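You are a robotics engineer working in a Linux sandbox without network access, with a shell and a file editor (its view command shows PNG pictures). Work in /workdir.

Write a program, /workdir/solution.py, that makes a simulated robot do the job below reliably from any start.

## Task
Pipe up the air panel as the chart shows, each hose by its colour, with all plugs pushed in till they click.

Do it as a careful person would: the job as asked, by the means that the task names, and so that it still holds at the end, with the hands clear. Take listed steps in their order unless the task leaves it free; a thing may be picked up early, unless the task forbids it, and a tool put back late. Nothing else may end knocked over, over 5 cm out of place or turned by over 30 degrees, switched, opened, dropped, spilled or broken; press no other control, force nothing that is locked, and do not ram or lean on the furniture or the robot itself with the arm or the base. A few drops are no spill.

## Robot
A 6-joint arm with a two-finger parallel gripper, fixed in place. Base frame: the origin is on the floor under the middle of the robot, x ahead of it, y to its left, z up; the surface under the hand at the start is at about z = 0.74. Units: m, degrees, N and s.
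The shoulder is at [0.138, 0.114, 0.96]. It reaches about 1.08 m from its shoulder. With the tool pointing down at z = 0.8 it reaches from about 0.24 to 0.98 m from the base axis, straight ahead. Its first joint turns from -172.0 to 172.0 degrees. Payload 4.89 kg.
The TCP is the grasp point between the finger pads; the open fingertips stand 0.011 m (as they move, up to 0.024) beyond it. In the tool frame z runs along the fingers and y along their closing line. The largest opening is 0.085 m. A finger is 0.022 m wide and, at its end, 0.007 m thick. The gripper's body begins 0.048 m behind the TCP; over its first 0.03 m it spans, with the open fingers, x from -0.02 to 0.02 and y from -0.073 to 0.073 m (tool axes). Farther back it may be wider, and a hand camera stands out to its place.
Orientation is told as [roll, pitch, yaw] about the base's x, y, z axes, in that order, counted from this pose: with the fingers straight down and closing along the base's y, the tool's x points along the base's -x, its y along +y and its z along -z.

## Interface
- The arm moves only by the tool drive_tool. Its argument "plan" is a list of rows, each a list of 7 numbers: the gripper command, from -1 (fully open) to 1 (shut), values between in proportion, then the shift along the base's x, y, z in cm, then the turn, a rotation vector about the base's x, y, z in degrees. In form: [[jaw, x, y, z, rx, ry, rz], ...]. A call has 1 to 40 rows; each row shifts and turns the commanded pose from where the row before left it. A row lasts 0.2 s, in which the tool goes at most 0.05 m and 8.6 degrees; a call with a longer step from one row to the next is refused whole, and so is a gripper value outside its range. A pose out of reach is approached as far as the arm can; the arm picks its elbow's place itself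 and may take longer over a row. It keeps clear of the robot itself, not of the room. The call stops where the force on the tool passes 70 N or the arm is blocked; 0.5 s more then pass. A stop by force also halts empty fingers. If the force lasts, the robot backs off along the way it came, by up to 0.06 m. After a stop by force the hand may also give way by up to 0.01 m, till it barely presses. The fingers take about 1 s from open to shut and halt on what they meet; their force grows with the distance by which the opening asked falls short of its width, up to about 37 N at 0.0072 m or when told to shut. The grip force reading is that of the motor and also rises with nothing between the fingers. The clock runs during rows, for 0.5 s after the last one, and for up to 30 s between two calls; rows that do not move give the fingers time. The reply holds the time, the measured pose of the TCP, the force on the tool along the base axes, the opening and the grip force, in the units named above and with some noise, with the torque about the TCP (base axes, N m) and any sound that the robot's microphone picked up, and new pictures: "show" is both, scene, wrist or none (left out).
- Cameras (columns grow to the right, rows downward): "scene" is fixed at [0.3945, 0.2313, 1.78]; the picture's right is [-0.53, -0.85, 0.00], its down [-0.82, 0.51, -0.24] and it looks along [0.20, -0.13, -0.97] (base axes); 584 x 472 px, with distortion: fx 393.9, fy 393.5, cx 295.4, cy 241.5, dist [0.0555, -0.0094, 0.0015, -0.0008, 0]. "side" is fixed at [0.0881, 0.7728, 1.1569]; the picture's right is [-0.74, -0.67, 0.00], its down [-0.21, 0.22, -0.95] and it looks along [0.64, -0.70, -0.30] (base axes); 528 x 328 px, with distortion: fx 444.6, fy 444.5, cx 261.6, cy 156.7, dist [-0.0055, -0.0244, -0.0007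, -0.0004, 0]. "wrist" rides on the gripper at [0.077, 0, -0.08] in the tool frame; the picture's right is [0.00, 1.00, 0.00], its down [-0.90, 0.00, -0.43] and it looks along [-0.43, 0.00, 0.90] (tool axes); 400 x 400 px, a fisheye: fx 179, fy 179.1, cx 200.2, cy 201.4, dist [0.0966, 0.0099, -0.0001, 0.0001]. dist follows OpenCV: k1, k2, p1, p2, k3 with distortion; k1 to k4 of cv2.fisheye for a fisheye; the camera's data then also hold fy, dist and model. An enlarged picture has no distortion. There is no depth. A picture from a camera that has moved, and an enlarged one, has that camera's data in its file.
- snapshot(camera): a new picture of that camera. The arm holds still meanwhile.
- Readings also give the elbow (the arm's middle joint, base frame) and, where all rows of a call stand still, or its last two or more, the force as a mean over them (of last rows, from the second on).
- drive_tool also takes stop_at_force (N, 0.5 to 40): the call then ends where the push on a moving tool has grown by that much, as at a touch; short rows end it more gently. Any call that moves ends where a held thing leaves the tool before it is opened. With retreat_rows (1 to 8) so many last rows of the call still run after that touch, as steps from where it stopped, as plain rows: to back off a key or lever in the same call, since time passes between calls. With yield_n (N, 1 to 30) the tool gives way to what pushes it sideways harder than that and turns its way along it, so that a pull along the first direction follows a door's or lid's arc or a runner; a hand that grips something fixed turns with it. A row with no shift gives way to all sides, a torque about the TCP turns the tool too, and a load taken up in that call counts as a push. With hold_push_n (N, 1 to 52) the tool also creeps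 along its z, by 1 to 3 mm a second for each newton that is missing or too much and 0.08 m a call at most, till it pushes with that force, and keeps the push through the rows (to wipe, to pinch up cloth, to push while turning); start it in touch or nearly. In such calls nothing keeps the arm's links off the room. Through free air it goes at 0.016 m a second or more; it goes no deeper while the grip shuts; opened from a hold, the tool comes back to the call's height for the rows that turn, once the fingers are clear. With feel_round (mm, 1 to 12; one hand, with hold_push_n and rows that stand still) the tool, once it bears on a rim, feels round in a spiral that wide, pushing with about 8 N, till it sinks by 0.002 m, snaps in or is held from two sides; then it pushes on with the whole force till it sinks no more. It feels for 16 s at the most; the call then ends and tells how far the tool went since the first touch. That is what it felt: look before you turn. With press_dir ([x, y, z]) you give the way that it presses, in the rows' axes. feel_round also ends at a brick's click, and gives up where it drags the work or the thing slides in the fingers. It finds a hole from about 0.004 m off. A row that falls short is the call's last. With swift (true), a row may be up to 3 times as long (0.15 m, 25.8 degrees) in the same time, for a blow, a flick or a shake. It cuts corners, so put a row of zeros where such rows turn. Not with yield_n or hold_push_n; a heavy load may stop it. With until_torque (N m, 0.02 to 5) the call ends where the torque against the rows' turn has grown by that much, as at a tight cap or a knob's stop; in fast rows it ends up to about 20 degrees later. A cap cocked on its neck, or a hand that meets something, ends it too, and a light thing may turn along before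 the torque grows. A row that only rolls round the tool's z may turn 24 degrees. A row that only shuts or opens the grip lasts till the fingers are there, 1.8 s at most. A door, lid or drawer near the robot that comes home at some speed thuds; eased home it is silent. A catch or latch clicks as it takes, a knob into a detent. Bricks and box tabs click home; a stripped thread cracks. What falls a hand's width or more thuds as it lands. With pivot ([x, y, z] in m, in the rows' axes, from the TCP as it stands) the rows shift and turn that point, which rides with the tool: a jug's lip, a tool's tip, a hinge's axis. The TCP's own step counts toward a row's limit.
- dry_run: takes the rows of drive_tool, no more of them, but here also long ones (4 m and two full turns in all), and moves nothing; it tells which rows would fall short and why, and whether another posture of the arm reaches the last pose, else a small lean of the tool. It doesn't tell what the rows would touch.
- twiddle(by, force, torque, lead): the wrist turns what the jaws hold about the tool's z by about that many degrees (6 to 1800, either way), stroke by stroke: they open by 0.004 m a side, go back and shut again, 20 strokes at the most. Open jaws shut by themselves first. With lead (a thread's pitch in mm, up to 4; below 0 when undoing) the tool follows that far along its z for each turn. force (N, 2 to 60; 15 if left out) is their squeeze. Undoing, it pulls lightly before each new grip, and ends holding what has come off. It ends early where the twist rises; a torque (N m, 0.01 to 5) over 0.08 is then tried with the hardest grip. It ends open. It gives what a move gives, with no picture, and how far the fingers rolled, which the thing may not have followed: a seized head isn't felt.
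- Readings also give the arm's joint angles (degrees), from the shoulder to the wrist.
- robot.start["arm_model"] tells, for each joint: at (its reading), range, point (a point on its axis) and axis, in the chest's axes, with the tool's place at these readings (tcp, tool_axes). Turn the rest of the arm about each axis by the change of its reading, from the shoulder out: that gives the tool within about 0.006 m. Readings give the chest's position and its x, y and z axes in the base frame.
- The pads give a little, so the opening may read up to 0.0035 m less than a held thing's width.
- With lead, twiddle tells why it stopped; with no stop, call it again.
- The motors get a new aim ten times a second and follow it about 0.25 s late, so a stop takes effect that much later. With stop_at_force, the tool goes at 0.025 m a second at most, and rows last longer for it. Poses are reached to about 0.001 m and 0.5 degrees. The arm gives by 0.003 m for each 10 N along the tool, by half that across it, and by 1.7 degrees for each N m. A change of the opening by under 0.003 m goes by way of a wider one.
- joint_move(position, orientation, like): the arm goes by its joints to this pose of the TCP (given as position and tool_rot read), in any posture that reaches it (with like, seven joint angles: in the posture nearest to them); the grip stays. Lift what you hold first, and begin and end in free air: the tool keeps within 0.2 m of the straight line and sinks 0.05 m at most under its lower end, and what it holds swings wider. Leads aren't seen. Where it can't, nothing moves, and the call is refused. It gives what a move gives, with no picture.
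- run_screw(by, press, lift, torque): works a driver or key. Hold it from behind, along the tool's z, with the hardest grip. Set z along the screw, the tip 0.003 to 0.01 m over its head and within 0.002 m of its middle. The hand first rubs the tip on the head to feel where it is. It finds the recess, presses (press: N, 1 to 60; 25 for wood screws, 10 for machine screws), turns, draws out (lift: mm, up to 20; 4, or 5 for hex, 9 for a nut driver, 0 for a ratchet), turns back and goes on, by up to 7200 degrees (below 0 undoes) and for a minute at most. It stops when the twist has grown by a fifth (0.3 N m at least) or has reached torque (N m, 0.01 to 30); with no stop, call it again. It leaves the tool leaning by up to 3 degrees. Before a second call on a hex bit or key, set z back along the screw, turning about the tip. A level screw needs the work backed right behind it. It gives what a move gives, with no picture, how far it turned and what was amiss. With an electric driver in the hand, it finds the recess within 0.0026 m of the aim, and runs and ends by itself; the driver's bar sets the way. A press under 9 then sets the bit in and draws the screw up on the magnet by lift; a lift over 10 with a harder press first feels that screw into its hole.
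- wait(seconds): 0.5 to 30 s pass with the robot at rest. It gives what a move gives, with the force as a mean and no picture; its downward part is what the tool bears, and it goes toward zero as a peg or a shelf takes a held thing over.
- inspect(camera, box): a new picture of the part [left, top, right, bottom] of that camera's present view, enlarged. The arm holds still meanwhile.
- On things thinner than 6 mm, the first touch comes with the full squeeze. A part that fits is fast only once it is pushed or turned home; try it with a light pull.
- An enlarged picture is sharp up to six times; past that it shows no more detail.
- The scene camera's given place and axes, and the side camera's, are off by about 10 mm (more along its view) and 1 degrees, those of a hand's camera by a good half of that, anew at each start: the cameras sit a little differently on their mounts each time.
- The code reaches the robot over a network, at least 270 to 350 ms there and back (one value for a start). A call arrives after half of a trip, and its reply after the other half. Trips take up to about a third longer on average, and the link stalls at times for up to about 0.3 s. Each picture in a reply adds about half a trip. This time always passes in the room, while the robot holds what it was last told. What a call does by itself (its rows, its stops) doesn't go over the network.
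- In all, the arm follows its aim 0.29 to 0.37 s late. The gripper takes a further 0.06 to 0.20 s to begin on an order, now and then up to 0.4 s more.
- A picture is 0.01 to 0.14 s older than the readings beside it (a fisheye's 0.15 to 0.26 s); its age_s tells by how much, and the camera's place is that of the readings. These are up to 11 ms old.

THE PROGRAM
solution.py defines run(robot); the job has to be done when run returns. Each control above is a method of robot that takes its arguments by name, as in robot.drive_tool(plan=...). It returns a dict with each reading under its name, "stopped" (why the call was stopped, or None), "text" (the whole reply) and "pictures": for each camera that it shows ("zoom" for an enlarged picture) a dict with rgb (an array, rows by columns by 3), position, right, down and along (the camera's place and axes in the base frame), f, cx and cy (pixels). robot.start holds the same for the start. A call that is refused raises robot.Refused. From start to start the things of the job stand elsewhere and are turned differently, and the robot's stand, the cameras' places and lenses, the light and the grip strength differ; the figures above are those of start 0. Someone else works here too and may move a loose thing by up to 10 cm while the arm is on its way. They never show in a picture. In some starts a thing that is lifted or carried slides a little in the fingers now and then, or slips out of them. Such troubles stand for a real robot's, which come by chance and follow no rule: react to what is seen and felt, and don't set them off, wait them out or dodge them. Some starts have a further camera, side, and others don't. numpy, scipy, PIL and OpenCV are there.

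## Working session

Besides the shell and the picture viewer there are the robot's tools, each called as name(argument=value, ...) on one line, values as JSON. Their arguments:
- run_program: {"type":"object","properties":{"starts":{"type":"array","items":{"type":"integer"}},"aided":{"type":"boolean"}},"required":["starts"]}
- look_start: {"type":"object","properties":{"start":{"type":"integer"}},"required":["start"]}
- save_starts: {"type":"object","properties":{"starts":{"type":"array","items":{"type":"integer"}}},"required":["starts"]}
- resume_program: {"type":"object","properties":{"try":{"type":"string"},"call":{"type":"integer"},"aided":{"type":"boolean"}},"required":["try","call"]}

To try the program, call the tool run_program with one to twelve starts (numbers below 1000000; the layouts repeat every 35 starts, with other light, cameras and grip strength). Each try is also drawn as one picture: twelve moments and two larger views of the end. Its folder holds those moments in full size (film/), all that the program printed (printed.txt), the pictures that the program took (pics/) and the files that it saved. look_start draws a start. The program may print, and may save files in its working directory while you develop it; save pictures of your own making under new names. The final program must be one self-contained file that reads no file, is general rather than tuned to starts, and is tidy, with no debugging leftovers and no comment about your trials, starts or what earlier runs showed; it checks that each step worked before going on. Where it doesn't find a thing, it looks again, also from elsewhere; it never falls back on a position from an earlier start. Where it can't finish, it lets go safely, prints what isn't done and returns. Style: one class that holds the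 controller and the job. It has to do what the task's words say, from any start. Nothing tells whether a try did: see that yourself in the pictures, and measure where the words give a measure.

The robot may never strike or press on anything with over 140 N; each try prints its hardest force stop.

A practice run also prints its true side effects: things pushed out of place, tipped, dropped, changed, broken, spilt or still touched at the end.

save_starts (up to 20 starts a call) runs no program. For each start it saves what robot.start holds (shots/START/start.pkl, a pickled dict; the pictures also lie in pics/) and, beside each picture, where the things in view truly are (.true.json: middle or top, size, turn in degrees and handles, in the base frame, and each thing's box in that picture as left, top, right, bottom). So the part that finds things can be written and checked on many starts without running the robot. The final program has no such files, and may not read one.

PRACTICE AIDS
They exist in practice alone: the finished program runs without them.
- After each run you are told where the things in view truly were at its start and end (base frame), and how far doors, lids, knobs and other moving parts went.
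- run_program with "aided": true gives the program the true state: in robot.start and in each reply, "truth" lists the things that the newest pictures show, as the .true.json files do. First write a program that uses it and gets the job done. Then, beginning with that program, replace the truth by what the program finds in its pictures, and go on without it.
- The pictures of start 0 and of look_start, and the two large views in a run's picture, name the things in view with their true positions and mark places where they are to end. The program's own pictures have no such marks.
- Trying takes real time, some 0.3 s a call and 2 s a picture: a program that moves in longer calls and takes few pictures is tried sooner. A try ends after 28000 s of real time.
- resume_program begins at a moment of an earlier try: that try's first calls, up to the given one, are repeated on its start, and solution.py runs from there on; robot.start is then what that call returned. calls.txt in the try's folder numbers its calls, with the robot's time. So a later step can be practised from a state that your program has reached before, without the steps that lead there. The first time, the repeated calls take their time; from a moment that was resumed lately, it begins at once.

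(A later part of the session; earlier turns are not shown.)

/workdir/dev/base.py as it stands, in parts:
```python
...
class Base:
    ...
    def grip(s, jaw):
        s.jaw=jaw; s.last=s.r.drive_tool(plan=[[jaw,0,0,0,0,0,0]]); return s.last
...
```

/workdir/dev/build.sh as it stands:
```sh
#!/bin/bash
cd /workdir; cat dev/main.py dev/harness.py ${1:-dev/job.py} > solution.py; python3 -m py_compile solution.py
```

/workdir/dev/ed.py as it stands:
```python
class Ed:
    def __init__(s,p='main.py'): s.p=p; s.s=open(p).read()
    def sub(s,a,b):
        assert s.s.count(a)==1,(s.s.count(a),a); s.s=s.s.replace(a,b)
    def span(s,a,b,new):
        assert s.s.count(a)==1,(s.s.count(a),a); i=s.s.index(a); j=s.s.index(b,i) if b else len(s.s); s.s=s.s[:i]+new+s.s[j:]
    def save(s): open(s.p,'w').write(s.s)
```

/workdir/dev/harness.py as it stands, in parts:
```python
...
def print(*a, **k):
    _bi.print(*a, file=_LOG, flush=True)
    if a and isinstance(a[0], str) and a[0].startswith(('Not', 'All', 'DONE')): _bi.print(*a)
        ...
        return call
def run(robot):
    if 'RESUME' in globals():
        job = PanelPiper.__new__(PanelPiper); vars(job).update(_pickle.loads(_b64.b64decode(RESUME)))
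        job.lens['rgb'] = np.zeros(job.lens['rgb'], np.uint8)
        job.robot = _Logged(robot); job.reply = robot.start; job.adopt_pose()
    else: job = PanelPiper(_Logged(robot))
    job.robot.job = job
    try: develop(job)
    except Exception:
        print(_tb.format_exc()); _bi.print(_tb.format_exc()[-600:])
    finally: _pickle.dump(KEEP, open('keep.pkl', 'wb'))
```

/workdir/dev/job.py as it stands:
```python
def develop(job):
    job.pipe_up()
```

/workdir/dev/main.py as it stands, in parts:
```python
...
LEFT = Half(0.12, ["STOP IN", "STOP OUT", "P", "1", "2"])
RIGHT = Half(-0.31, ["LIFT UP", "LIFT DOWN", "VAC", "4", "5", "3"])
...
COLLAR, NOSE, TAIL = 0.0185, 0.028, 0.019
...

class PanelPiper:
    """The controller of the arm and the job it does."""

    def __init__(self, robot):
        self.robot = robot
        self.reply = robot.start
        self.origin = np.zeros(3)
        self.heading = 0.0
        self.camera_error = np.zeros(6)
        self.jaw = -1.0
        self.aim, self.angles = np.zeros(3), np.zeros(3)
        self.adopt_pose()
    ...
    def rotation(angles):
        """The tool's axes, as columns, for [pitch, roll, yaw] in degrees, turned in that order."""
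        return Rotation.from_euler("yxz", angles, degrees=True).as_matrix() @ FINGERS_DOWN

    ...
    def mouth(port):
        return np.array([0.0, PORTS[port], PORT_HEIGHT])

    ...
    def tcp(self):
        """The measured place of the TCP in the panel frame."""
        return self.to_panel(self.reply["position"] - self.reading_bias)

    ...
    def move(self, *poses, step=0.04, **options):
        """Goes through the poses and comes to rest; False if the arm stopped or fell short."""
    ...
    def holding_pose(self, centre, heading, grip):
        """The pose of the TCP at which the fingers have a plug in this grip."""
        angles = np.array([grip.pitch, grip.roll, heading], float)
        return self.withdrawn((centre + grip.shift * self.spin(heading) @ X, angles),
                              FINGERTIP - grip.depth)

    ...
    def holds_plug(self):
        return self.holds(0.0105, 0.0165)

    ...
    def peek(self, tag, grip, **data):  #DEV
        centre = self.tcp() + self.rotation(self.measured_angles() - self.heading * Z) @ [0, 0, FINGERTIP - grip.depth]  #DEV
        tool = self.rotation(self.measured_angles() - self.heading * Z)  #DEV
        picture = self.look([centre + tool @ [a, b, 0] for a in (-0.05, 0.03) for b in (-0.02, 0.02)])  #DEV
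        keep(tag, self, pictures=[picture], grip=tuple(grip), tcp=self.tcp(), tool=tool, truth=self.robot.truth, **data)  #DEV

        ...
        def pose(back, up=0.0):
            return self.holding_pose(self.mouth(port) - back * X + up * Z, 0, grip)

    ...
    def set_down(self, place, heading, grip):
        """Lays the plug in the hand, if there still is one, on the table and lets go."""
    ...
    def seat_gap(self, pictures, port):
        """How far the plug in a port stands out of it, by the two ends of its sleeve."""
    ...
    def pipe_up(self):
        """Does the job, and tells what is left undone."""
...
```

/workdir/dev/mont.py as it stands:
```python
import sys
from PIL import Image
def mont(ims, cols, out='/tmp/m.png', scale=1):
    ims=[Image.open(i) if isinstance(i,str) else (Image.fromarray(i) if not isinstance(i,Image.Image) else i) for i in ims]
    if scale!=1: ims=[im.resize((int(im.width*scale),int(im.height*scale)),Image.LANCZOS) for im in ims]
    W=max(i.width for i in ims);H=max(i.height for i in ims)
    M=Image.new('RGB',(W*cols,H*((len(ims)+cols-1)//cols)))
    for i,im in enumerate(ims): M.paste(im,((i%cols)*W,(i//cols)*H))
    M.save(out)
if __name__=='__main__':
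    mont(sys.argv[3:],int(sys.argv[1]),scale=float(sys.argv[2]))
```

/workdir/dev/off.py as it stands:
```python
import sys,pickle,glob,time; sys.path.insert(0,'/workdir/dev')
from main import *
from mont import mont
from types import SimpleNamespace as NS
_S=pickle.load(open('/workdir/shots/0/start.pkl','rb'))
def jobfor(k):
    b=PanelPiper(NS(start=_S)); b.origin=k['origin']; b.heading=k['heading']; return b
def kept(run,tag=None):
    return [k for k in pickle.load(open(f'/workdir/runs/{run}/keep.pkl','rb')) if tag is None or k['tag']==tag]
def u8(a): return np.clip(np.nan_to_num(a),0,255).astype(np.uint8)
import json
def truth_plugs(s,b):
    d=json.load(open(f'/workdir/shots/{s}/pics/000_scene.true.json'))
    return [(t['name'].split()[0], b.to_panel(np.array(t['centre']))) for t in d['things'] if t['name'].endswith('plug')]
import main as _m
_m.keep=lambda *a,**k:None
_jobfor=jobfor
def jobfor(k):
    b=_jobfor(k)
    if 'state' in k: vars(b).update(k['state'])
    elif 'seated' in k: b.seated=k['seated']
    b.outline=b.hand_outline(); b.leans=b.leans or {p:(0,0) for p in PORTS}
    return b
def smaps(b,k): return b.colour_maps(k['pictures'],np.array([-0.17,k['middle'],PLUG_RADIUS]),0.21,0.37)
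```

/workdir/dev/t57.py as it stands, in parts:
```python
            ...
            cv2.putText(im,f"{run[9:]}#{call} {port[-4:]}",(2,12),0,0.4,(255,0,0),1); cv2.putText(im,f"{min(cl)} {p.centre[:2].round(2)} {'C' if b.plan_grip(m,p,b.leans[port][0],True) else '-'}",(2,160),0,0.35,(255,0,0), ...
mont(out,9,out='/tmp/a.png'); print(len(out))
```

```bash
cd /workdir/dev; python3 an.py 027; cat > t58.py <<'E'
# gaps measured at each survey
from off import *
for d in sorted(sum((glob.glob(f'/workdir/runs/{p}*') for p in sys.argv[1:]),[])):
    run=d.split('/')[-1]; G={}
    for k in kept(run,'survey'):
        b=jobfor(k); half=LEFT if k['middle']>-0.1 else RIGHT
        for p in half.ports:
            if p in b.seated: G.setdefault(p,[]).append(round(1000*b.seat_gap(k['pictures'],p),1))
    print(run[9:],' '.join(f"{p[-3:].strip()}:{min(v)}..{max(v)}>{v[-1]}" for p,v in G.items()))
E
python3 t58.py 027; ls ../runs/027_start137
```

```text
027_start129 |IN|OUT|P|UP stop@76|DOWN tug2@89|DOWN|VAC|4|5|3|1|2
027_start130 |IN|OUT|P|UP|DOWN|5|3 tug6@121|VAC clutter_0.04@135|4|3 tug2@167 stop@172|3 clutter_0.13@179|1|2
027_start131 |IN|OUT|P|DOWN|VAC|4|(blue) tug2@119|UP|5 tug2@149|5|3 tug2@179|3|1 stop@218 put_back@218 seat_gap_STOP_IN_0.99_0.0035@224 stop@229|(black) tug49@234|(black) tug2@246|1|2
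027_start132 |IN|OUT|P|UP|DOWN tug2@89|DOWN|VAC|4|3 tug5@151|5|3|1|2
027_start133 |IN|OUT|P|UP|DOWN|5|VAC|4|3 tug5@153|3|1|2
027_start134 |IN|OUT|(black) tug2@52|P|UP|DOWN|5|VAC|4|3|1|2
027_start135 |IN|OUT|P|(white) tug2@71|UP|DOWN|VAC|4|5|3|1|2
027_start136 |IN tug2@22|IN|OUT|(black) tug2@66|P|DOWN|VAC|4|(blue) tug2@145|UP|5|(blue) tug2@189|3|1|2
027_start137 |IN|OUT|(black) tug2@52|P|UP|DOWN|VAC|4|5 tug4@149|5|3 tug2@179|3|1|2 tug10@228|2 clutter_0.07@240 stop@246 put_back@246 stop@247|2 clutter_0.05@254
027_start138 |IN|OUT|P|UP|DOWN|5|(blue) tug2@119|VAC|4|3|1|2 tug2@200 stop@207|2 clutter_0.16@214
027_start139 |IN|OUT|P|UP|DOWN|5|(blue) tug2@119|VAC|4|3|1|2
027_start140 |IN tug2@22|IN|OUT|(black) tug2@66|P|DOWN|(blue) tug2@113|UP|5|3|VAC|4|1 stop@219 stop@222 stop@225 put_back@226|2|1 tug2@250|1 stop@273 stop@276 stop@279 put_back@280|1
129 IN:-0.2..0.3>0.0 OUT:-0.7..0.0>-0.2 P:-0.5..-0.2>-0.5 UP:-0.5..-0.2>-0.5 OWN:-1.0..-0.5>-0.7 VAC:-0.7..-0.2>-0.7 4:-0.5..-0.2>-0.5 5:-0.7..-0.5>-0.5 3:-0.5..-0.2>-0.2 1:-0.2..-0.2>-0.2 2:-0.2..-0.2>-0.2
130 IN:0.3..1.0>0.5 OUT:0.0..0.8>0.0 P:0.5..0.8>0.5 UP:-0.2..0.3>0.0 OWN:-0.2..0.3>0.0 5:-0.5..0.3>-0.2 VAC:-0.2..0.0>0.0 4:0.0..0.3>0.0 3:-0.7..-0.5>-0.7 1:0.8..0.8>0.8 2:0.8..0.8>0.8
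131 IN:0.5..3.5>1.5 OUT:0.8..1.3>1.0 P:0.0..0.8>0.0 OWN:-0.2..0.0>-0.2 VAC:0.0..0.5>0.0 4:0.3..0.8>0.3 UP:-0.5..0.0>-0.2 5:0.5..0.5>0.5 3:0.5..0.5>0.5 1:0.3..0.3>0.3 2:0.0..0.0>0.0
132 IN:0.0..0.5>0.0 OUT:0.0..0.8>0.0 P:0.0..0.5>0.0 UP:-0.2..0.5>0.3 OWN:-0.2..0.3>0.3 VAC:-0.2..0.5>0.5 4:-0.2..0.0>0.0 5:0.0..0.3>0.3 3:0.0..0.0>0.0 1:0.3..0.8>0.3 2:0.5..0.5>0.5
133 IN:0.3..0.8>0.5 OUT:0.8..1.0>1.0 P:0.8..0.8>0.8 UP:-0.2..0.3>0.0 OWN:-0.2..0.3>0.3 5:-0.5..0.3>0.3 VAC:-0.7..-0.2>-0.2 4:-0.5..0.0>0.0 3:-0.7..-0.5>-0.5 1:1.0..1.0>1.0 2:1.3..1.3>1.3
134 IN:0.0..0.8>0.3 OUT:0.0..0.8>0.8 P:0.3..0.8>0.5 UP:-0.5..0.3>0.3 OWN:-0.5..0.3>0.3 5:-0.2..0.3>0.0 VAC:-0.2..0.0>0.0 4:-0.2..0.0>0.0 3:0.0..0.3>0.3 1:0.0..0.8>0.8 2:0.8..0.8>0.8
135 IN:-0.5..0.0>0.0 OUT:0.5..1.0>0.8 P:-0.5..-0.2>-0.2 UP:-0.7..0.0>-0.5 OWN:-0.7..0.0>-0.7 VAC:-0.5..0.0>-0.5 4:-0.5..0.3>-0.5 5:-0.5..-0.2>-0.5 3:-0.2..0.0>-0.2 1:-0.2..0.0>0.0 2:-0.2..-0.2>-0.2
136 IN:0.5..1.0>0.8 OUT:0.0..0.5>0.5 P:0.3..0.5>0.3 OWN:0.0..0.5>0.0 VAC:-0.2..0.3>0.3 4:-0.2..0.3>0.3 UP:0.0..0.5>0.0 5:-0.2..0.3>0.0 3:-0.2..0.0>0.0 1:0.5..0.5>0.5 2:0.8..0.8>0.8
137 IN:-0.2..0.5>0.3 OUT:0.0..0.8>0.3 P:-0.5..0.5>-0.2 UP:-0.2..0.3>0.0 OWN:-0.5..0.0>0.0 VAC:-0.2..0.3>0.0 4:-0.2..0.5>0.3 5:0.0..0.3>0.0 3:0.3..0.5>0.3 1:-0.5..1.3>1.3 2:-0.5..-0.5>-0.5
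138 IN:0.0..0.3>0.3 OUT:0.0..0.3>0.3 P:-0.2..0.3>0.0 UP:-0.7..-0.2>-0.5 OWN:-1.0..-0.5>-0.5 5:-0.5..0.0>0.0 VAC:-0.7..-0.2>-0.2 4:-0.7..-0.2>-0.2 3:-0.2..0.0>0.0 1:0.3..1.5>1.5 2:0.0..0.0>0.0
139 IN:-1.5..0.0>-0.2 OUT:-0.5..-0.2>-0.5 P:-0.2..0.0>-0.2 UP:-0.5..0.0>-0.5 OWN:-0.7..-0.2>-0.5 5:-0.5..-0.2>-0.5 VAC:-0.7..-0.2>-0.7 4:-0.7..-0.2>-0.7 3:-0.7..-0.2>-0.7 1:-0.2..0.3>-0.2 2:0.0..0.0>0.0
140 IN:-0.5..-0.2>-0.2 OUT:-0.5..0.0>0.0 P:-0.7..0.3>0.3 OWN:-0.5..0.0>-0.2 UP:-0.2..0.0>-0.2 5:-0.5..0.0>-0.5 3:0.0..0.3>0.0 VAC:-0.2..-0.2>-0.2 4:-0.5..0.0>-0.5 2:-0.2..0.8>0.8 1:0.8..0.8>0.8
calls.txt
film
film.png
keep.pkl
log.txt
pics
printed.txt
solution.py
```

```bash
cd /workdir/dev; python3 - <<'E'
from ed import Ed
e=Ed()
e.sub('''        self.gaps = {}
''','''        self.gaps, self.first_gaps = {}, {}
''')
e.sub('''            elif gap > 0.0016:
                print("seat gap", port, round(shown, 2), round(gap, 4))  #DEV
                self.gaps[port] = gap
''','''            elif gap > min(0.0016, self.first_gaps.setdefault(port, gap) + 0.0011):
                print("seat gap", port, round(shown, 2), round(gap, 4))  #DEV
                self.gaps[port] = gap
                del self.first_gaps[port]
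''')
e.save()
E
cat > t59.py <<'E'
from off import *
out=[]
for a in sys.argv[1:]:
    run,c0,c1=a.split(':')
    for k in kept(run):
        if int(c0)<=k['call']<=int(c1) and k['tag']!='survey':
            im=np.ascontiguousarray(cv2.resize(k['pictures'][0]['rgb'],(250,250))); cv2.putText(im,f"{run[9:]}#{k['call']} {k['tag']} {k.get('up','')}",(5,242),0,0.45,(255,255,0),1); out.append(im)
            if 'grip' in k: print(run,k['call'],k['tag'],np.round(k['grip'],4))
mont(out,6,out='/tmp/a.png')
E
python3 t59.py 027_start140:208:226 027_start140:260:280 027_start140:284:300 025_start119:208:227; grep -E "^   #(21[2-9]|22[0-6]|26[6-9]|27[0-9]) t" ../runs/027_start140/log.txt | cut -c1-130
```

```text
027_start140 215 grasp [-0.0015  0.0058  0.      0.    ]
027_start140 218 hand [-0.0015  0.0058  0.      0.    ]
027_start140 221 hand [-0.0015  0.0058  0.      0.    ]
027_start140 224 hand [-0.0015  0.0058  0.      0.    ]
027_start140 269 grasp [-0.0013  0.0054  0.      0.    ]
027_start140 272 hand [-0.0013  0.0054  0.      0.    ]
027_start140 275 hand [-0.0013  0.0054  0.      0.    ]
027_start140 278 hand [-0.0013  0.0054  0.      0.    ]
027_start140 293 grasp [-0.0057  0.007   0.      0.    ]
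027_start140 296 hand [-0.0057  0.007   0.      0.    ]
025_start119 216 grasp [-0.0009  0.0061  0.      0.    ]
025_start119 219 hand [-0.0009  0.0061  0.      0.    ]
025_start119 222 hand [-0.0009  0.0061  0.      0.    ]
025_start119 225 hand [-0.0009  0.0061  0.      0.    ]
   #212 t568.3 n6 p[0.6271, 0.3218, 0.8365] r[-0.1, 0.0, -77.7] F[0.3, 0.0, -0.7] o0.0219 e95.2 
   #213 t572.6 n17 p[0.6266, 0.3214, 0.7655] r[-0.1, 0.0, -78.2] F[0.2, 0.0, -0.4] o0.0219 e97.3 
   #214 t574.2 n1 p[0.6266, 0.3214, 0.7655] r[-0.1, 0.0, -78.2] F[1.0, -0.2, 0.0] o0.0136 e97.3 
   #216 t586.3 n19 p[0.7313, 0.1839, 0.8068] r[0.2, -0.2, -0.3] F[0.0, 1.0, -1.2] o0.0136 e87.9 
   #217 t588.4 n6 p[0.7445, 0.1832, 0.798] r[0.2, -0.1, 0.2] F[-0.1, 0.6, 0.5] o0.0136 e85.5 
   #219 t592.6 n19 p[0.7643, 0.1828, 0.7991] r[0.1, 0.0, 0.1] F[2.7, -0.7, -0.9] o0.0136 e81.3 ["stopped in row 14: the force on t
   #220 t594.7 n6 p[0.7425, 0.1842, 0.801] r[0.1, 0.0, 0.1] F[-0.8, 0.1, -0.7] o0.0136 e85.6 
   #222 t599.1 n19 p[0.7625, 0.1828, 0.8005] r[-0.2, 0.5, 0.2] F[-0.1, 0.7, -4.1] o0.0136 e81.1 ["stopped in row 15: the force on 
   #223 t601.3 n6 p[0.7456, 0.1836, 0.7954] r[0.1, 0.1, 0.2] F[0.0, 0.6, -0.2] o0.0136 e85.1 
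   #225 t605.0 n19 p[0.757, 0.182, 0.7938] r[0.1, 0.3, 0.1] F[-1.8, 0.3, -0.1] o0.0136 e82.7 ["stopped in row 12: the force on the
   #226 t607.2 n6 p[0.7265, 0.1828, 0.8077] r[-0.3, 0.0, 0.1] F[0.0, -0.6, -0.4] o0.0136 e88.6 
   #266 t709.5 n6 p[0.6886, 0.1159, 0.834] r[-0.1, 0.1, -80.0] F[0.4, 0.3, 0.4] o0.0212 e97.7 
   #267 t713.6 n16 p[0.6873, 0.1163, 0.7659] r[-0.1, 0.1, -80.0] F[0.3, -0.9, 1.1] o0.0212 e99.9 
   #268 t715.1 n1 p[0.6873, 0.1162, 0.7659] r[-0.1, 0.1, -80.0] F[0.0, 0.1, 0.6] o0.0136 e99.9 
   #270 t723.7 n20 p[0.7294, 0.1828, 0.8063] r[-0.3, 0.0, -0.4] F[-0.3, 0.5, -0.3] o0.0136 e88.1 
   #271 t725.8 n6 p[0.7452, 0.1832, 0.7982] r[-0.3, 0.0, 0.1] F[-1.4, 0.0, 0.2] o0.0136 e85.2 
   #273 t730.0 n19 p[0.7622, 0.1827, 0.8011] r[0.4, 0.2, 0.1] F[-1.7, -0.1, 0.6] o0.0136 e81.5 ["stopped in row 14: the force on t
   #274 t732.1 n6 p[0.7461, 0.1834, 0.8016] r[-0.1, 0.0, 0.1] F[0.0, -0.1, -0.2] o0.0136 e84.9 
   #276 t736.2 n18 p[0.7622, 0.1826, 0.8014] r[0.1, 0.4, 0.2] F[0.4, -0.1, -2.8] o0.0136 e81.3 ["stopped in row 13: the force on t
   #277 t738.3 n6 p[0.7447, 0.1828, 0.7948] r[0.3, 0.0, 0.2] F[-0.5, 0.5, -0.6] o0.0136 e85.5 
   #279 t742.3 n19 p[0.7584, 0.183, 0.7955] r[0.1, 0.3, 0.1] F[-1.4, 0.1, 0.0] o0.0136 e82.2 ["stopped in row 13: the force on the
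```

View /tmp/a.png

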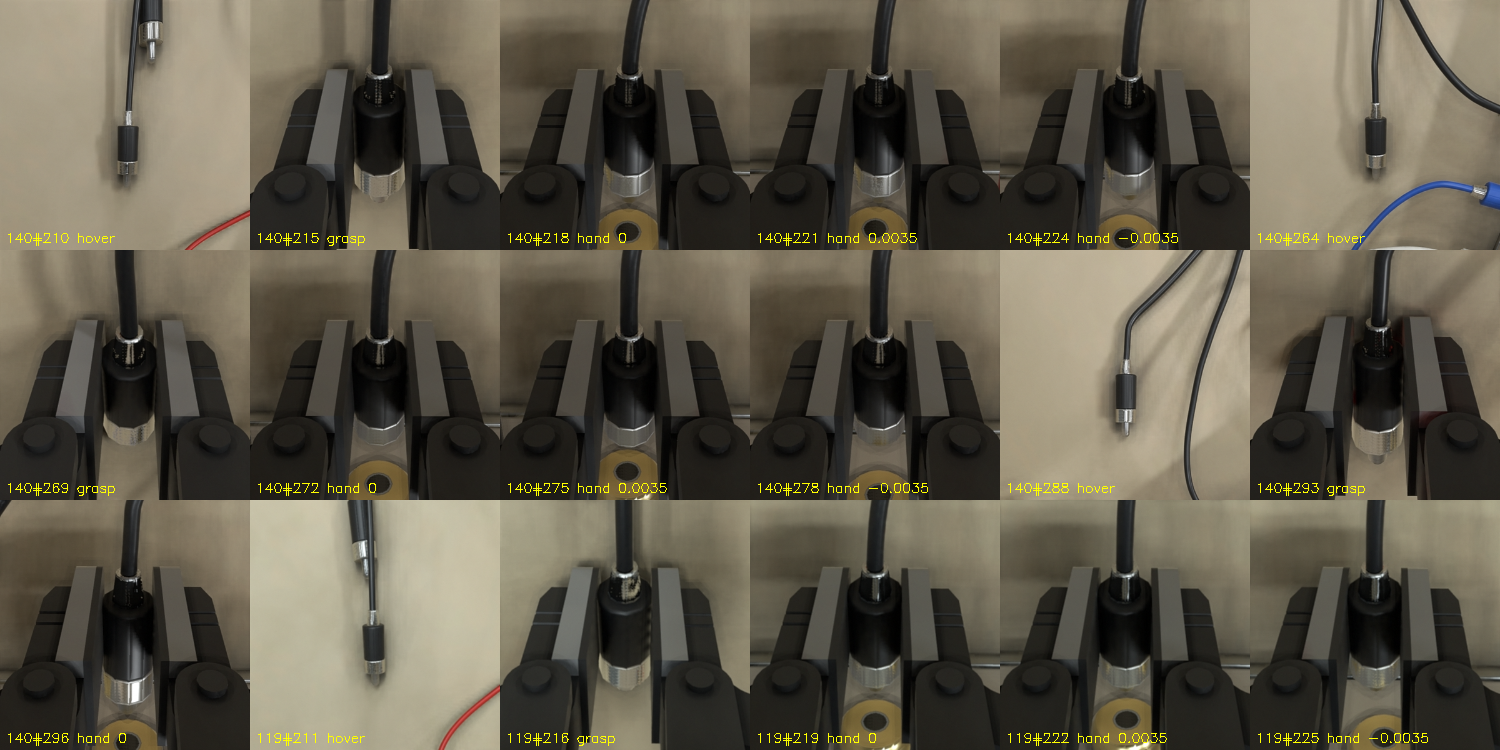

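```bash
cd /workdir/dev; python3 - <<'E'
from ed import Ed
e=Ed()
e.span('''        def pose(back, up=0.0):''','''    def set_down(''','''        def pose(back, up, tilt):
            collar = self.mouth(port) - (back - COLLAR) * X + up * Z
            place, angles = self.holding_pose(collar - COLLAR * X, 0, grip)
            turn = self.rotation(angles + tilt * X) @ self.rotation(angles).T
            return collar + turn @ (place - collar), angles + tilt * X

        # A plug whose hose held its tail up was gripped nose down: a tilt about its collar levels it.
        for up, tilt in ((0, 0), (0, -12), (-0.0035, 0), (0.0035, 0), (0, -22)):
            ready = pose(NOSE + 0.012, up, tilt)
            self.move(ready, step=0.005, stop_at_force=17)
            self.peek('hand', grip, port=port, up=(up, tilt))  #DEV
            if not self.holds_plug():
                return False
            trim = (ready[0] - self.tcp()) * [0, 1, 1]
            self.move(*((pose(back, up, tilt)[0] + trim, ready[1]) for back in (NOSE + 0.008, COLLAR - 0.009)),
                      step=0.002, stop_at_force=17)
            if "snap" in str(self.reply.get("heard")):
                self.seated.add(port)
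                return True
            self.move(ready, step=0.005)
        self.move(pose(0.06, 0.01, 0), step=0.01)
        return False

''')
e.save()
E
./build.sh
```

```text
(no output)
```

run_program(starts=[140,119,175,154,137,114])

```text
start 140: the program ran to its end; ended at 734 s after 281 calls; force stops 0; side effects: none; picture: runs/028_start140/film.png
truly, at the start (base frame, m): black air hose middle [0.699, 0.522, 0.746]; black hose plug middle [0.647, 0.402, 0.747], turned 149.0 degrees; black hose plug middle [0.702, 0.39, 0.747], turned -9.0 degrees; black air hose middle [0.685, 0.45, 0.743]; black hose plug middle [0.66, 0.313, 0.747], turned -3.0 degrees; black hose plug middle [0.717, 0.315, 0.747], turned 7.0 degrees; blue air hose middle [0.727, -0.117, 0.742]; blue hose plug middle [0.658, 0.003, 0.747], turned 5.0 degrees; blue hose plug middle [0.712, 0.021, 0.747], turned -132.0 degrees; white air hose middle [0.584, 0.051, 0.743]; white hose plug middle [0.539, 0.126, 0.747], turned -41.0 degrees; white hose plug middle [0.594, 0.138, 0.747], turned -107.0 degrees; blue air hose middle [0.732, -0.26, 0.743]; blue hose plug middle [0.672, -0.136, 0.747], turned -161.0 degrees; blue hose plug middle [0.726, -0.121, 0.747], turned -174.0 degrees; red air hose middle [0.704, 0.239, 0.746]
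truly, at the end (base frame, m): black air hose middle [0.67, 0.306, 0.762]; black hose plug middle [0.774, 0.141, 0.78], turned 34.0 degrees; black hose plug middle [0.774, 0.47, 0.78], turned -91.0 degrees; black air hose middle [0.649, 0.289, 0.756]; black hose plug middle [0.774, 0.183, 0.78], turned -92.0 degrees; black hose plug middle [0.774, 0.395, 0.78], turned 102.0 degrees; blue air hose middle [0.705, -0.083, 0.764]; blue hose plug middle [0.774, 0.099, 0.78], turned 91.0 degrees; blue hose plug middle [0.774, -0.245, 0.78], turned -88.0 degrees; white air hose middle [0.695, -0.004, 0.772]; white hose plug middle [0.774, 0.057, 0.78], turned 92.0 degrees; white hose plug middle [0.774, -0.065, 0.78], turned -68.0 degrees; blue air hose middle [0.644, -0.066, 0.756]; blue hose plug middle [0.774, 0.015, 0.78], turned -138.0 degrees; blue hose plug middle [0.774, -0.14, 0.78], turned -93.0 degrees; red air hose middle [0.719, 0.262, 0.76]
All hoses are plugged in.

start 119: the program ran to its end; ended at 641 s after 243 calls; force stops 0; side effects: none; picture: runs/028_start119/film.png
truly, at the start (base frame, m): black air hose middle [0.607, 0.666, 0.742]; black hose plug middle [0.613, 0.518, 0.747], turned 12.0 degrees; black hose plug middle [0.648, 0.549, 0.747], turned 4.0 degrees; black air hose middle [0.702, 0.593, 0.742]; black hose plug middle [0.707, 0.461, 0.747], turned -164.0 degrees; black hose plug middle [0.765, 0.463, 0.747], turned 28.0 degrees; blue air hose middle [0.576, -0.096, 0.742]; blue hose plug middle [0.613, 0.038, 0.747], turned 153.0 degrees; blue hose plug middle [0.663, 0.012, 0.747], turned 153.0 degrees; white air hose middle [0.677, 0.122, 0.743]; white hose plug middle [0.644, 0.203, 0.747],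 turned -49.0 degrees; white hose plug middle [0.699, 0.206, 0.747], turned -115.0 degrees; blue air hose middle [0.795, -0.025, 0.742]; blue hose plug middle [0.719, 0.078, 0.747], turned -130.0 degrees; blue hose plug middle [0.762, 0.114, 0.747], turned -134.0 degrees; red air hose middle [0.754, 0.395, 0.746]
truly, at the end (base frame, m): black air hose middle [0.72, 0.456, 0.76]; black hose plug middle [0.823, 0.291, 0.781], turned 55.0 degrees; black hose plug middle [0.824, 0.62, 0.78], turned -91.0 degrees; black air hose middle [0.7, 0.44, 0.755]; black hose plug middle [0.824, 0.333, 0.78], turned -91.0 degrees; black hose plug middle [0.824, 0.545, 0.78], turned -92.0 degrees; blue air hose middle [0.724, 0.077, 0.762]; blue hose plug middle [0.824, 0.249, 0.78], turned 89.0 degrees; blue hose plug middle [0.824, -0.095, 0.78], turned 91.0 degrees; white air hose middle [0.745, 0.145, 0.77]; white hose plug middle [0.824, 0.207, 0.78], turned 98.0 degrees; white hose plug middle [0.824, 0.085, 0.78], turned -52.0 degrees; blue air hose middle [0.695, 0.098, 0.755]; blue hose plug middle [0.824, 0.165, 0.78], turned 92.0 degrees; blue hose plug middle [0.824, 0.01, 0.78], turned 88.0 degrees; red air hose middle [0.769, 0.412, 0.758]
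All hoses are plugged in.

start 175: the program ran to its end; ended at 716 s after 267 calls; force stops 0; side effects: none; picture: runs/028_start175/film.png
truly, at the start (base frame, m): black air hose middle [0.699, 0.522, 0.746]; black hose plug middle [0.647, 0.402, 0.747], turned 149.0 degrees; black hose plug middle [0.702, 0.39, 0.747], turned -9.0 degrees; black air hose middle [0.685, 0.45, 0.743]; black hose plug middle [0.66, 0.313, 0.747], turned -3.0 degrees; black hose plug middle [0.717, 0.315, 0.747], turned 7.0 degrees; blue air hose middle [0.727, -0.117, 0.742]; blue hose plug middle [0.658, 0.004, 0.747], turned 5.0 degrees; blue hose plug middle [0.712, 0.021, 0.747], turned -132.0 degrees; white air hose middle [0.584, 0.051, 0.743]; white hose plug middle [0.539, 0.126, 0.747], turned -41.0 degrees; white hose plug middle [0.594, 0.138, 0.747], turned -107.0 degrees; blue air hose middle [0.732, -0.26, 0.743]; blue hose plug middle [0.672, -0.136, 0.747], turned -161.0 degrees; blue hose plug middle [0.726, -0.121, 0.747], turned -174.0 degrees; red air hose middle [0.704, 0.239, 0.746]
truly, at the end (base frame, m): black air hose middle [0.67, 0.305, 0.76]; black hose plug middle [0.773, 0.141, 0.781], turned 70.0 degrees; black hose plug middle [0.774, 0.47, 0.78], turned -92.0 degrees; black air hose middle [0.649, 0.288, 0.757]; black hose plug middle [0.774, 0.183, 0.78], turned -92.0 degrees; black hose plug middle [0.774, 0.395, 0.78], turned 93.0 degrees; blue air hose middle [0.703, -0.083, 0.765]; blue hose plug middle [0.774, 0.099, 0.78], turned 90.0 degrees; blue hose plug middle [0.774, -0.245, 0.78], turned 87.0 degrees; white air hose middle [0.695, -0.004, 0.772]; white hose plug middle [0.774, 0.057, 0.78],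 turned 86.0 degrees; white hose plug middle [0.774, -0.065, 0.78], turned -89.0 degrees; blue air hose middle [0.644, -0.066, 0.757]; blue hose plug middle [0.774, 0.015, 0.78], turned 91.0 degrees; blue hose plug middle [0.774, -0.14, 0.78], turned -91.0 degrees; red air hose middle [0.719, 0.262, 0.759]
All hoses are plugged in.

start 154: the program ran to its end; ended at 686 s after 269 calls; force stops 0; side effects: none; picture: runs/028_start154/film.png
truly, at the start (base frame, m): black air hose middle [0.607, 0.666, 0.742]; black hose plug middle [0.613, 0.518, 0.747], turned 12.0 degrees; black hose plug middle [0.649, 0.549, 0.747], turned 4.0 degrees; black air hose middle [0.702, 0.593, 0.742]; black hose plug middle [0.707, 0.461, 0.747], turned -164.0 degrees; black hose plug middle [0.765, 0.463, 0.747], turned 28.0 degrees; blue air hose middle [0.576, -0.096, 0.742]; blue hose plug middle [0.613, 0.038, 0.747], turned 153.0 degrees; blue hose plug middle [0.663, 0.012, 0.747], turned 153.0 degrees; white air hose middle [0.677, 0.122, 0.743]; white hose plug middle [0.644, 0.203, 0.747], turned -49.0 degrees; white hose plug middle [0.699, 0.206, 0.747], turned -115.0 degrees; blue air hose middle [0.795, -0.026, 0.742]; blue hose plug middle [0.719, 0.078, 0.747], turned -130.0 degrees; blue hose plug middle [0.762, 0.114, 0.747], turned -134.0 degrees; red air hose middle [0.754, 0.395, 0.746]
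truly, at the end (base frame, m): black air hose middle [0.721, 0.457, 0.759]; black hose plug middle [0.824, 0.291, 0.78], turned -88.0 degrees; black hose plug middle [0.824, 0.62, 0.78], turned -90.0 degrees; black air hose middle [0.699, 0.439, 0.757]; black hose plug middle [0.824, 0.333, 0.78], turned -88.0 degrees; black hose plug middle [0.824, 0.545, 0.78], turned -92.0 degrees; blue air hose middle [0.723, 0.077, 0.763]; blue hose plug middle [0.824, 0.249, 0.78], turned 91.0 degrees; blue hose plug middle [0.823, -0.095, 0.781], turned -68.0 degrees; white air hose middle [0.746, 0.146, 0.77]; white hose plug middle [0.824, 0.207, 0.78], turned -81.0 degrees; white hose plug middle [0.824, 0.085, 0.78], turned -92.0 degrees; blue air hose middle [0.695, 0.096, 0.755]; blue hose plug middle [0.824, 0.165, 0.78], turned 98.0 degrees; blue hose plug middle [0.824, 0.01, 0.78], turned 93.0 degrees; red air hose middle [0.769, 0.412, 0.759]
All hoses are plugged in.

start 137: the program ran to its end; ended at 674 s after 259 calls; force stops 0; side effects: none; picture: runs/028_start137/film.png
truly, at the start (base frame, m): black air hose middle [0.536, 0.492, 0.742]; black hose plug middle [0.551, 0.354, 0.747], turned -172.0 degrees; black hose plug middle [0.604, 0.372, 0.747], turned 26.0 degrees; black air hose middle [0.738, 0.466, 0.742]; black hose plug middle [0.657, 0.36, 0.747], turned -31.0 degrees; black hose plug middle [0.703, 0.329, 0.747], turned -28.0 degrees; blue air hose middle [0.633, -0.232, 0.742]; blue hose plug middle [0.569, -0.109, 0.747], turned -48.0 degrees; blue hose plug middle [0.623, -0.094, 0.747], turned -159.0 degrees; white air hose middle [0.576, 0.017, 0.743]; white hose plug middle [0.578, 0.105, 0.747],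 turned -82.0 degrees; white hose plug middle [0.631, 0.085, 0.747], turned -152.0 degrees; blue air hose middle [0.588, -0.104, 0.745]; blue hose plug middle [0.579, 0.032, 0.747], turned 173.0 degrees; blue hose plug middle [0.634, 0.022, 0.747], turned -179.0 degrees; red air hose middle [0.71, 0.285, 0.746]
truly, at the end (base frame, m): black air hose middle [0.669, 0.356, 0.761]; black hose plug middle [0.774, 0.191, 0.78], turned -90.0 degrees; black hose plug middle [0.774, 0.52, 0.78], turned -108.0 degrees; black air hose middle [0.65, 0.331, 0.756]; black hose plug middle [0.774, 0.233, 0.78], turned 86.0 degrees; black hose plug middle [0.774, 0.445, 0.78], turned 102.0 degrees; blue air hose middle [0.673, -0.023, 0.762]; blue hose plug middle [0.774, 0.149, 0.78], turned 97.0 degrees; blue hose plug middle [0.774, -0.195, 0.78], turned 97.0 degrees; white air hose middle [0.697, 0.045, 0.766]; white hose plug middle [0.774, 0.107, 0.78], turned 90.0 degrees; white hose plug middle [0.774, -0.015, 0.78], turned -98.0 degrees; blue air hose middle [0.659, -0.011, 0.756]; blue hose plug middle [0.774, 0.065, 0.78], turned 89.0 degrees; blue hose plug middle [0.774, -0.09, 0.78], turned 102.0 degrees; red air hose middle [0.719, 0.312, 0.759]
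All hoses are plugged in.

start 114: the program ran to its end; ended at 646 s after 241 calls; force stops 0; side effects: none; picture: runs/028_start114/film.png
truly, at the start (base frame, m): black air hose middle [0.612, 0.573, 0.742]; black hose plug middle [0.581, 0.438, 0.747], turned 6.0 degrees; black hose plug middle [0.637, 0.437, 0.747], turned 8.0 degrees; black air hose middle [0.785, 0.561, 0.742]; black hose plug middle [0.71, 0.444, 0.747], turned -14.0 degrees; black hose plug middle [0.762, 0.424, 0.747], turned -12.0 degrees; blue air hose middle [0.654, -0.039, 0.743]; blue hose plug middle [0.617, 0.11, 0.747], turned -100.0 degrees; blue hose plug middle [0.672, 0.079, 0.747], turned 9.0 degrees; white air hose middle [0.669, 0.249, 0.743]; white hose plug middle [0.636, 0.33, 0.747], turned -55.0 degrees; white hose plug middle [0.692, 0.334, 0.747], turned -119.0 degrees; blue air hose middle [0.718, -0.059, 0.743]; blue hose plug middle [0.715, 0.074, 0.747], turned -14.0 degrees; blue hose plug middle [0.771, 0.075, 0.747], turned -12.0 degrees; red air hose middle [0.765, 0.317, 0.749]
truly, at the end (base frame, m): black air hose middle [0.72, 0.407, 0.76]; black hose plug middle [0.824, 0.241, 0.78], turned -95.0 degrees; black hose plug middle [0.824, 0.57, 0.78], turned -91.0 degrees; black air hose middle [0.7, 0.391, 0.755]; black hose plug middle [0.824, 0.283, 0.78], turned -95.0 degrees; black hose plug middle [0.824, 0.495, 0.78], turned -94.0 degrees; blue air hose middle [0.729, 0.03, 0.763]; blue hose plug middle [0.824, -0.145, 0.78], turned 92.0 degrees; blue hose plug middle [0.824, 0.199, 0.78], turned -90.0 degrees; white air hose middle [0.747, 0.096, 0.764]; white hose plug middle [0.824, 0.157, 0.78], turned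 85.0 degrees; white hose plug middle [0.824, 0.035, 0.78], turned -114.0 degrees; blue air hose middle [0.694, 0.04, 0.758]; blue hose plug middle [0.824, 0.115, 0.78], turned 90.0 degrees; blue hose plug middle [0.824, -0.04, 0.78], turned -91.0 degrees; red air hose middle [0.766, 0.363, 0.761]
All hoses are plugged in.
```

```bash
cd /workdir/dev; python3 an.py 028; python3 t58.py 028; for r in 140 119 175 154; do grep -B3 -A3 -E "stopped in row 1[0-9]: the force on the tool changed[^']*\"\]$" ../runs/028_start$r/log.txt | grep -E "^   #[0-9]+ t.*(stopped|snap)" | sed -e 's/the force on the tool changed by as much[^"]*/force/' | cut -c1-150; done
```

```text
028_start114 |IN|OUT|(black) tug2@52|P clutter_0.04@66|UP|DOWN|VAC|(blue) tug11@131|4|5|3|1|(black) tug2@210|2
028_start119 |IN|OUT|(black) tug2@52|P|UP|DOWN|5|(blue) tug6@131|VAC|4|3|1|2 tug5@212|2
028_start137 |IN|OUT|(black) tug2@52|P|UP|DOWN|VAC|4|5 tug5@149|5|3 tug2@179|3|1|2 tug8@228|2
028_start140 |IN tug2@22|IN|(black) tug2@50|OUT|(black) tug2@78 stop@83|P|DOWN|(blue) tug2@125|UP|(blue) tug3@153|5|3|VAC|4|1|2 tug4@250|2
028_start154 |IN|OUT tug34@38|OUT|(black) tug2@66|P|UP|DOWN tug28@115|DOWN clutter_0.13@129|5|VAC|4|3 tug3@193 stop@200 seat_gap_5_0.85_0.0015@205 stop@210|3 clutter_0.21@217|1|2
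028_start175 |IN tug2@22|(black) tug2@34|IN|OUT|(black) tug2@78|P|DOWN|(blue) tug2@125|UP|5|3|VAC|4|1|2 tug4@238 stop@243|2 clutter_0.17@250
114 IN:0.5..1.0>0.8 OUT:0.5..1.0>1.0 P:0.0..0.5>0.0 UP:-0.2..0.3>0.3 OWN:-0.2..0.3>0.3 VAC:0.5..0.8>0.8 4:-0.2..0.0>0.0 5:0.0..0.3>0.3 3:0.0..0.3>0.3 1:0.8..0.8>0.8 2:0.8..0.8>0.8
119 IN:0.3..0.5>0.3 OUT:0.3..0.8>0.5 P:0.5..1.0>0.5 UP:-0.2..0.0>0.0 OWN:-0.2..0.0>0.0 5:-0.2..0.0>0.0 VAC:-0.2..-0.2>-0.2 4:0.3..0.3>0.3 3:0.0..0.0>0.0 1:0.3..0.8>0.5 2:0.0..0.0>0.0
137 IN:-0.5..0.3>0.0 OUT:-0.2..0.3>0.0 P:-0.5..0.0>-0.2 UP:-0.2..0.5>0.3 OWN:-0.5..0.3>-0.2 VAC:-0.2..0.0>0.0 4:-0.2..0.3>0.3 5:-0.5..0.3>-0.2 3:0.5..0.5>0.5 1:-0.7..-0.2>-0.7 2:-0.5..-0.5>-0.5
140 IN:-0.5..0.3>-0.2 OUT:-0.5..0.3>0.0 P:-0.7..-0.2>-0.7 OWN:-0.5..0.3>0.3 UP:0.0..0.5>0.5 5:0.3..0.5>0.3 3:0.0..0.5>0.5 VAC:-0.2..0.3>0.3 4:0.3..0.3>0.3 1:-0.7..-0.5>-0.5 2:-1.0..-1.0>-1.0
154 IN:-0.2..0.3>0.3 OUT:-0.2..0.5>0.0 P:0.0..0.3>0.3 UP:-0.5..0.0>0.0 OWN:-1.0..-0.5>-0.5 5:0.3..1.5>0.5 VAC:-0.2..0.3>0.3 4:-0.5..-0.2>-0.5 3:-0.2..0.0>0.0 1:0.3..0.3>0.3 2:0.0..0.0>0.0
175 IN:0.0..0.8>0.5 OUT:0.0..0.8>0.3 P:0.0..0.5>0.5 OWN:-0.5..0.0>-0.2 UP:-0.2..0.3>-0.2 5:0.0..0.3>0.0 3:-0.2..0.3>-0.2 VAC:-0.7..0.0>-0.2 4:-0.7..0.0>-0.7 1:0.0..0.3>0.3 2:-0.2..-0.2>-0.2
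```

```bash
cd /workdir/dev; cat > job_tilt.py <<'E'
# test: plugs end up nose down in the hand, unknown to the program
_take, _plug_in, _plan = PanelPiper.take, PanelPiper.plug_in, PanelPiper.plan_grip
def _plan2(self, maps, plug, pitch, crowded=False):
    self.secret = (8, 14, 19)[len(self.seated) % 3]
    return _plan(self, maps, plug, pitch - self.secret, crowded) or _plan(self, maps, plug, pitch, crowded)
def _plug2(self, port, grip):
    tilt = self.leans[port][0] - grip.pitch
    print('clutter_TILT', tilt)
    return _plug_in(self, port, grip._replace(pitch=self.leans[port][0], depth=grip.depth - COLLAR * np.sin(np.radians(tilt))))
PanelPiper.plan_grip, PanelPiper.plug_in = _plan2, _plug2
def develop(job):
    job.pipe_up()
E
./build.sh dev/job_tilt.py
```

```text
(no output)
```

run_program(starts=[117,125])

```text
start 117: the program ran to its end; ended at 1232 s after 508 calls; force stops 0; side effects: none; picture: runs/029_start117/film.png
truly, at the start (base frame, m): black air hose middle [0.524, 0.429, 0.743]; black hose plug middle [0.496, 0.29, 0.747], turned 179.0 degrees; black hose plug middle [0.552, 0.297, 0.747], turned 179.0 degrees; black air hose middle [0.581, 0.514, 0.743]; black hose plug middle [0.578, 0.38, 0.747], turned 12.0 degrees; black hose plug middle [0.633, 0.381, 0.747], turned 149.0 degrees; blue air hose middle [0.545, -0.127, 0.742]; blue hose plug middle [0.481, -0.004, 0.747], turned -154.0 degrees; blue hose plug middle [0.535, 0.011, 0.747], turned -155.0 degrees; white air hose middle [0.596, 0.07, 0.743]; white hose plug middle [0.532, 0.13, 0.747], turned -25.0 degrees; white hose plug middle [0.582, 0.156, 0.747], turned -90.0 degrees; blue air hose middle [0.662, -0.208, 0.742]; blue hose plug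 middle [0.634, -0.073, 0.747], turned -169.0 degrees; blue hose plug middle [0.69, -0.073, 0.747], turned -170.0 degrees; red air hose middle [0.693, 0.27, 0.746]
truly, at the end (base frame, m): black air hose middle [0.629, 0.348, 0.765]; black hose plug middle [0.723, 0.191, 0.781], turned -83.0 degrees; black hose plug middle [0.723, 0.519, 0.78], turned -88.0 degrees; black air hose middle [0.621, 0.368, 0.76]; black hose plug middle [0.724, 0.233, 0.78], turned -81.0 degrees; black hose plug middle [0.724, 0.445, 0.78], turned -97.0 degrees; blue air hose middle [0.626, -0.022, 0.758]; blue hose plug middle [0.724, 0.149, 0.781], turned -87.0 degrees; blue hose plug middle [0.724, -0.195, 0.78], turned -101.0 degrees; white air hose middle [0.646, 0.045, 0.769]; white hose plug middle [0.723, 0.107, 0.781], turned 84.0 degrees; white hose plug middle [0.724, -0.015, 0.78], turned 81.0 degrees; blue air hose middle [0.594, -0.012, 0.757]; blue hose plug middle [0.724, 0.065, 0.779], turned 133.0 degrees; blue hose plug middle [0.724, -0.09, 0.78], turned 93.0 degrees; red air hose middle [0.669, 0.311, 0.756]
All hoses are plugged in.

start 125: the program ran to its end; ended at 1294 s after 531 calls; force stops 0; side effects: none; picture: runs/029_start125/film.png
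truly, at the start (base frame, m): black air hose middle [0.697, 0.546, 0.742]; black hose plug middle [0.654, 0.414, 0.747], turned 2.0 degrees; black hose plug middle [0.71, 0.408, 0.747], turned 4.0 degrees; black air hose middle [0.777, 0.537, 0.742]; black hose plug middle [0.756, 0.4, 0.747], turned 10.0 degrees; black hose plug middle [0.812, 0.403, 0.747], turned 13.0 degrees; blue air hose middle [0.721, -0.066, 0.742]; blue hose plug middle [0.655, 0.054, 0.747], turned 12.0 degrees; blue hose plug middle [0.708, 0.073, 0.747], turned -13.0 degrees; white air hose middle [0.716, 0.234, 0.743]; white hose plug middle [0.695, 0.319, 0.747], turned -57.0 degrees; white hose plug middle [0.75, 0.314, 0.747], turned -123.0 degrees; blue air hose middle [0.812, -0.1, 0.742]; blue hose plug middle [0.781, 0.036, 0.747], turned -173.0 degrees; blue hose plug middle [0.837, 0.035, 0.747], turned -173.0 degrees; red air hose middle [0.822, 0.335, 0.746]
truly, at the end (base frame, m): black air hose middle [0.771, 0.411, 0.76]; black hose plug middle [0.874, 0.241, 0.78], turned -86.0 degrees; black hose plug middle [0.874, 0.57, 0.78], turned -90.0 degrees; black air hose middle [0.749, 0.392, 0.755]; black hose plug middle [0.874, 0.283, 0.78], turned -98.0 degrees; black hose plug middle [0.874, 0.495, 0.78], turned -91.0 degrees; blue air hose middle [0.791, 0.031, 0.765]; blue hose plug middle [0.873, 0.199, 0.781], turned 88.0 degrees; blue hose plug middle [0.874, -0.145, 0.78], turned -93.0 degrees; white air hose middle [0.797, 0.097, 0.766]; white hose plug middle [0.874, 0.157, 0.779], turned 93.0 degrees; white hose plug middle [0.874, 0.036, 0.78], turned -100.0 degrees; blue air hose middle [0.744, 0.036, 0.754]; blue hose plug middle [0.873, 0.115, 0.779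], turned 175.0 degrees; blue hose plug middle [0.874, -0.04, 0.78], turned -95.0 degrees; red air hose middle [0.819, 0.364, 0.756]
All hoses are plugged in.
```

```bash
cd /workdir/dev; python3 an.py 029 | sed -E 's/@[0-9]+//g; s/clutter_TILT_/T/g'; grep -A14 -m3 "TILT 14" ../runs/029_start117/log.txt | grep -E "^   #[0-9]+ t|TILT" | sed -e 's/the force on the tool changed by as much[^"]*/force/' | cut -c1-140 | head -24
```

```text
029_start117 |IN T14 stop|OUT T19 stop|P T8 stop|DOWN T14 stop|VAC T19 stop stop stop stop stop put_back|VAC T19 stop stop stop put_back stop|VAC T19 stop stop stop stop stop put_back|VAC clutter_0.04 T19 stop stop stop !slip|VAC T19 stop|4 tug2|4 T8|(blue) tug2|UP tug40|UP T14 stop|5 T19 stop|3 T8 stop stop|1 T14 stop stop stop stop stop put_back|1 T14 stop|2 T19 stop stop stop put_back stop|2 T19 stop seat_gap_5_0.99_0.001 stop
029_start125 |IN T14|OUT T0|(black) tug2|P T8 stop|UP T14 stop|DOWN T19 stop stop put_back stop|(blue) tug98|DOWN T19 stop stop stop stop put_back stop|DOWN T19 stop stop stop put_back stop|DOWN T19 stop stop stop stop|5 T8 stop|VAC T14 stop seat_gap_5_1.0_0.0018 stop|4 T19 stop stop stop stop put_back stop|4 T19 stop|3 tug14 seat_gap_4_0.9_0.0018 stop|3 unseen|3 tug6 stop|3 T8|1 T14 stop|2 tug5|2 T19 stop stop stop put_back stop seat_gap_P_0.98_0.002 stop seat_gap_STOP_IN_0.99_0.0018 stop|2 T19 stop
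clutter_TILT 14
   #29 t68.5 n7 p[0.6923, 0.445, 0.8058] r[0.2, 0.0, -0.1] F[0.4, 0.0, 0.1] o0.0144 e70.7 
   #31 t72.6 n19 p[0.7081, 0.4453, 0.8068] r[0.1, 0.5, -0.2] F[-2.7, 0.0, 1.8] o0.0144 e66.8 ["stopped in row 14: force"]
   #32 t74.5 n5 p[0.6939, 0.4445, 0.8054] r[0.1, -0.1, -0.2] F[-0.6, 0.5, -0.3] o0.0144 e70.4 
   #33 t76.3 n4 p[0.6888, 0.4461, 0.7997] r[-0.1, -12.1, -0.1] F[0.1, 0.2, -1.1] o0.0144 e80.8 
   #35 t81.1 n19 p[0.7107, 0.4449, 0.8017] r[-0.1, -11.2, -0.1] F[-1.5, -0.3, -0.7] o0.0144 e76.3 ['heard: snap', "stopped in row 18: force"
   #36 t82.5 n1 p[0.7107, 0.4449, 0.8017] r[-0.2, -11.2, -0.1] F[0.2, 0.4, 0.4] o0.0202 e76.3 
   #37 t84.2 n4 p[0.6978, 0.4457, 0.8697] r[-0.2, -11.2, -0.1] F[0.0, 0.4, 0.3] o0.0202 e76.2 
   #38 t86.6 n7 p[0.6257, 0.3965, 1.0385] r[-0.1, 0.5, -0.1] F[0.4, 0.5, 0.6] o0.0202 e71.6 
clutter_TILT 14
   #92 t234.1 n6 p[0.6949, -0.1934, 0.8038] r[-0.1, 0.0, 0.0] F[0.3, 0.1, -0.1] o0.0141 e94.2 
   #94 t238.3 n19 p[0.7096, -0.1975, 0.8031] r[0.1, 0.5, -0.1] F[-2.1, -0.4, -0.8] o0.0141 e90.8 ["stopped in row 14: force"]
   #95 t240.4 n6 p[0.6959, -0.1941, 0.8033] r[0.1, 0.1, -0.1] F[0.3, -0.6, -0.7] o0.0141 e93.8 
   #96 t242.2 n4 p[0.6902, -0.1951, 0.7989] r[0.0, -11.7, -0.1] F[0.0, 0.5, 0.3] o0.0141 e104.1 
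   #98 t246.8 n18 p[0.7137, -0.1953, 0.8] r[0.2, -11.2, 0.0] F[-1.2, -0.1, 1.3] o0.0141 e99.5 ['heard: snap', "stopped in row 17: force"]
   #99 t248.8 n1 p[0.7137, -0.1953, 0.8] r[0.2, -11.2, 0.0] F[-0.6, 0.6, 0.0] o0.0207 e99.5 
   #100 t250.6 n4 p[0.6998, -0.1942, 0.8673] r[0.2, -11.2, 0.0] F[0.4, -0.8, -0.6] o0.0207 e99.9 
   #101 t253.3 n9 p[0.6231, -0.0368, 1.0395] r[0.2, 0.2, 0.0] F[0.4, -0.6, 0.3] o0.0207 e95.0 
clutter_TILT 14
   #324 t786.1 n7 p[0.6943, -0.0902, 0.8077] r[0.2, 0.0, -0.1] F[-0.2, 0.1, -0.8] o0.014 e98.4 
   #326 t790.0 n19 p[0.7082, -0.0898, 0.806] r[0.2, 0.7, -0.1] F[-2.9, 0.4, 0.6] o0.014 e95.3 ["stopped in row 13: force"]
   #327 t792.0 n5 p[0.695, -0.089, 0.8062] r[-0.1, -0.1, -0.2] F[0.5, -1.4, -1.7] o0.014 e98.5 
   #328 t793.8 n4 p[0.6891, -0.0894, 0.8018] r[0.1, -11.9, -0.2] F[-0.2, -0.2, -0.9] o0.014 e108.8 
   #330 t798.4 n19 p[0.7121, -0.0902, 0.8023] r[0.2, -11.3, -0.2] F[0.6, 1.2, -2.6] o0.014 e104.3 ['heard: snap', "stopped in row 17: force"
```

```bash
cd /workdir/dev; python3 - <<'E'
from ed import Ed
e=Ed()
e.sub('''            self.move(ready, step=0.005)
        self.move(pose(0.06''','''            self.move(ready, step=0.005, stop_at_force=17)
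        self.move(pose(0.06''')
e.save()
E
cp main.py main_v10.py; ./build.sh; cat > final.sh <<'E'
#!/bin/bash
# clean build
cd /workdir; { grep -v '#DEV' dev/main.py | cat -s | python3 -c "
import sys,re
s=sys.stdin.read().rstrip('\n').replace('\n\nclass PanelPiper','\n\n\nclass PanelPiper')
print(s+'\n\n\ndef run(robot):\n    PanelPiper(robot).pipe_up()')"; } > ${1:-solution.py}; python3 -m py_compile ${1:-solution.py}
E
chmod +x final.sh; ./final.sh /tmp/clean.py; python3 -m pyflakes /tmp/clean.py 2>&1 | head
```

```text
python3.13: No module named pyflakes
```

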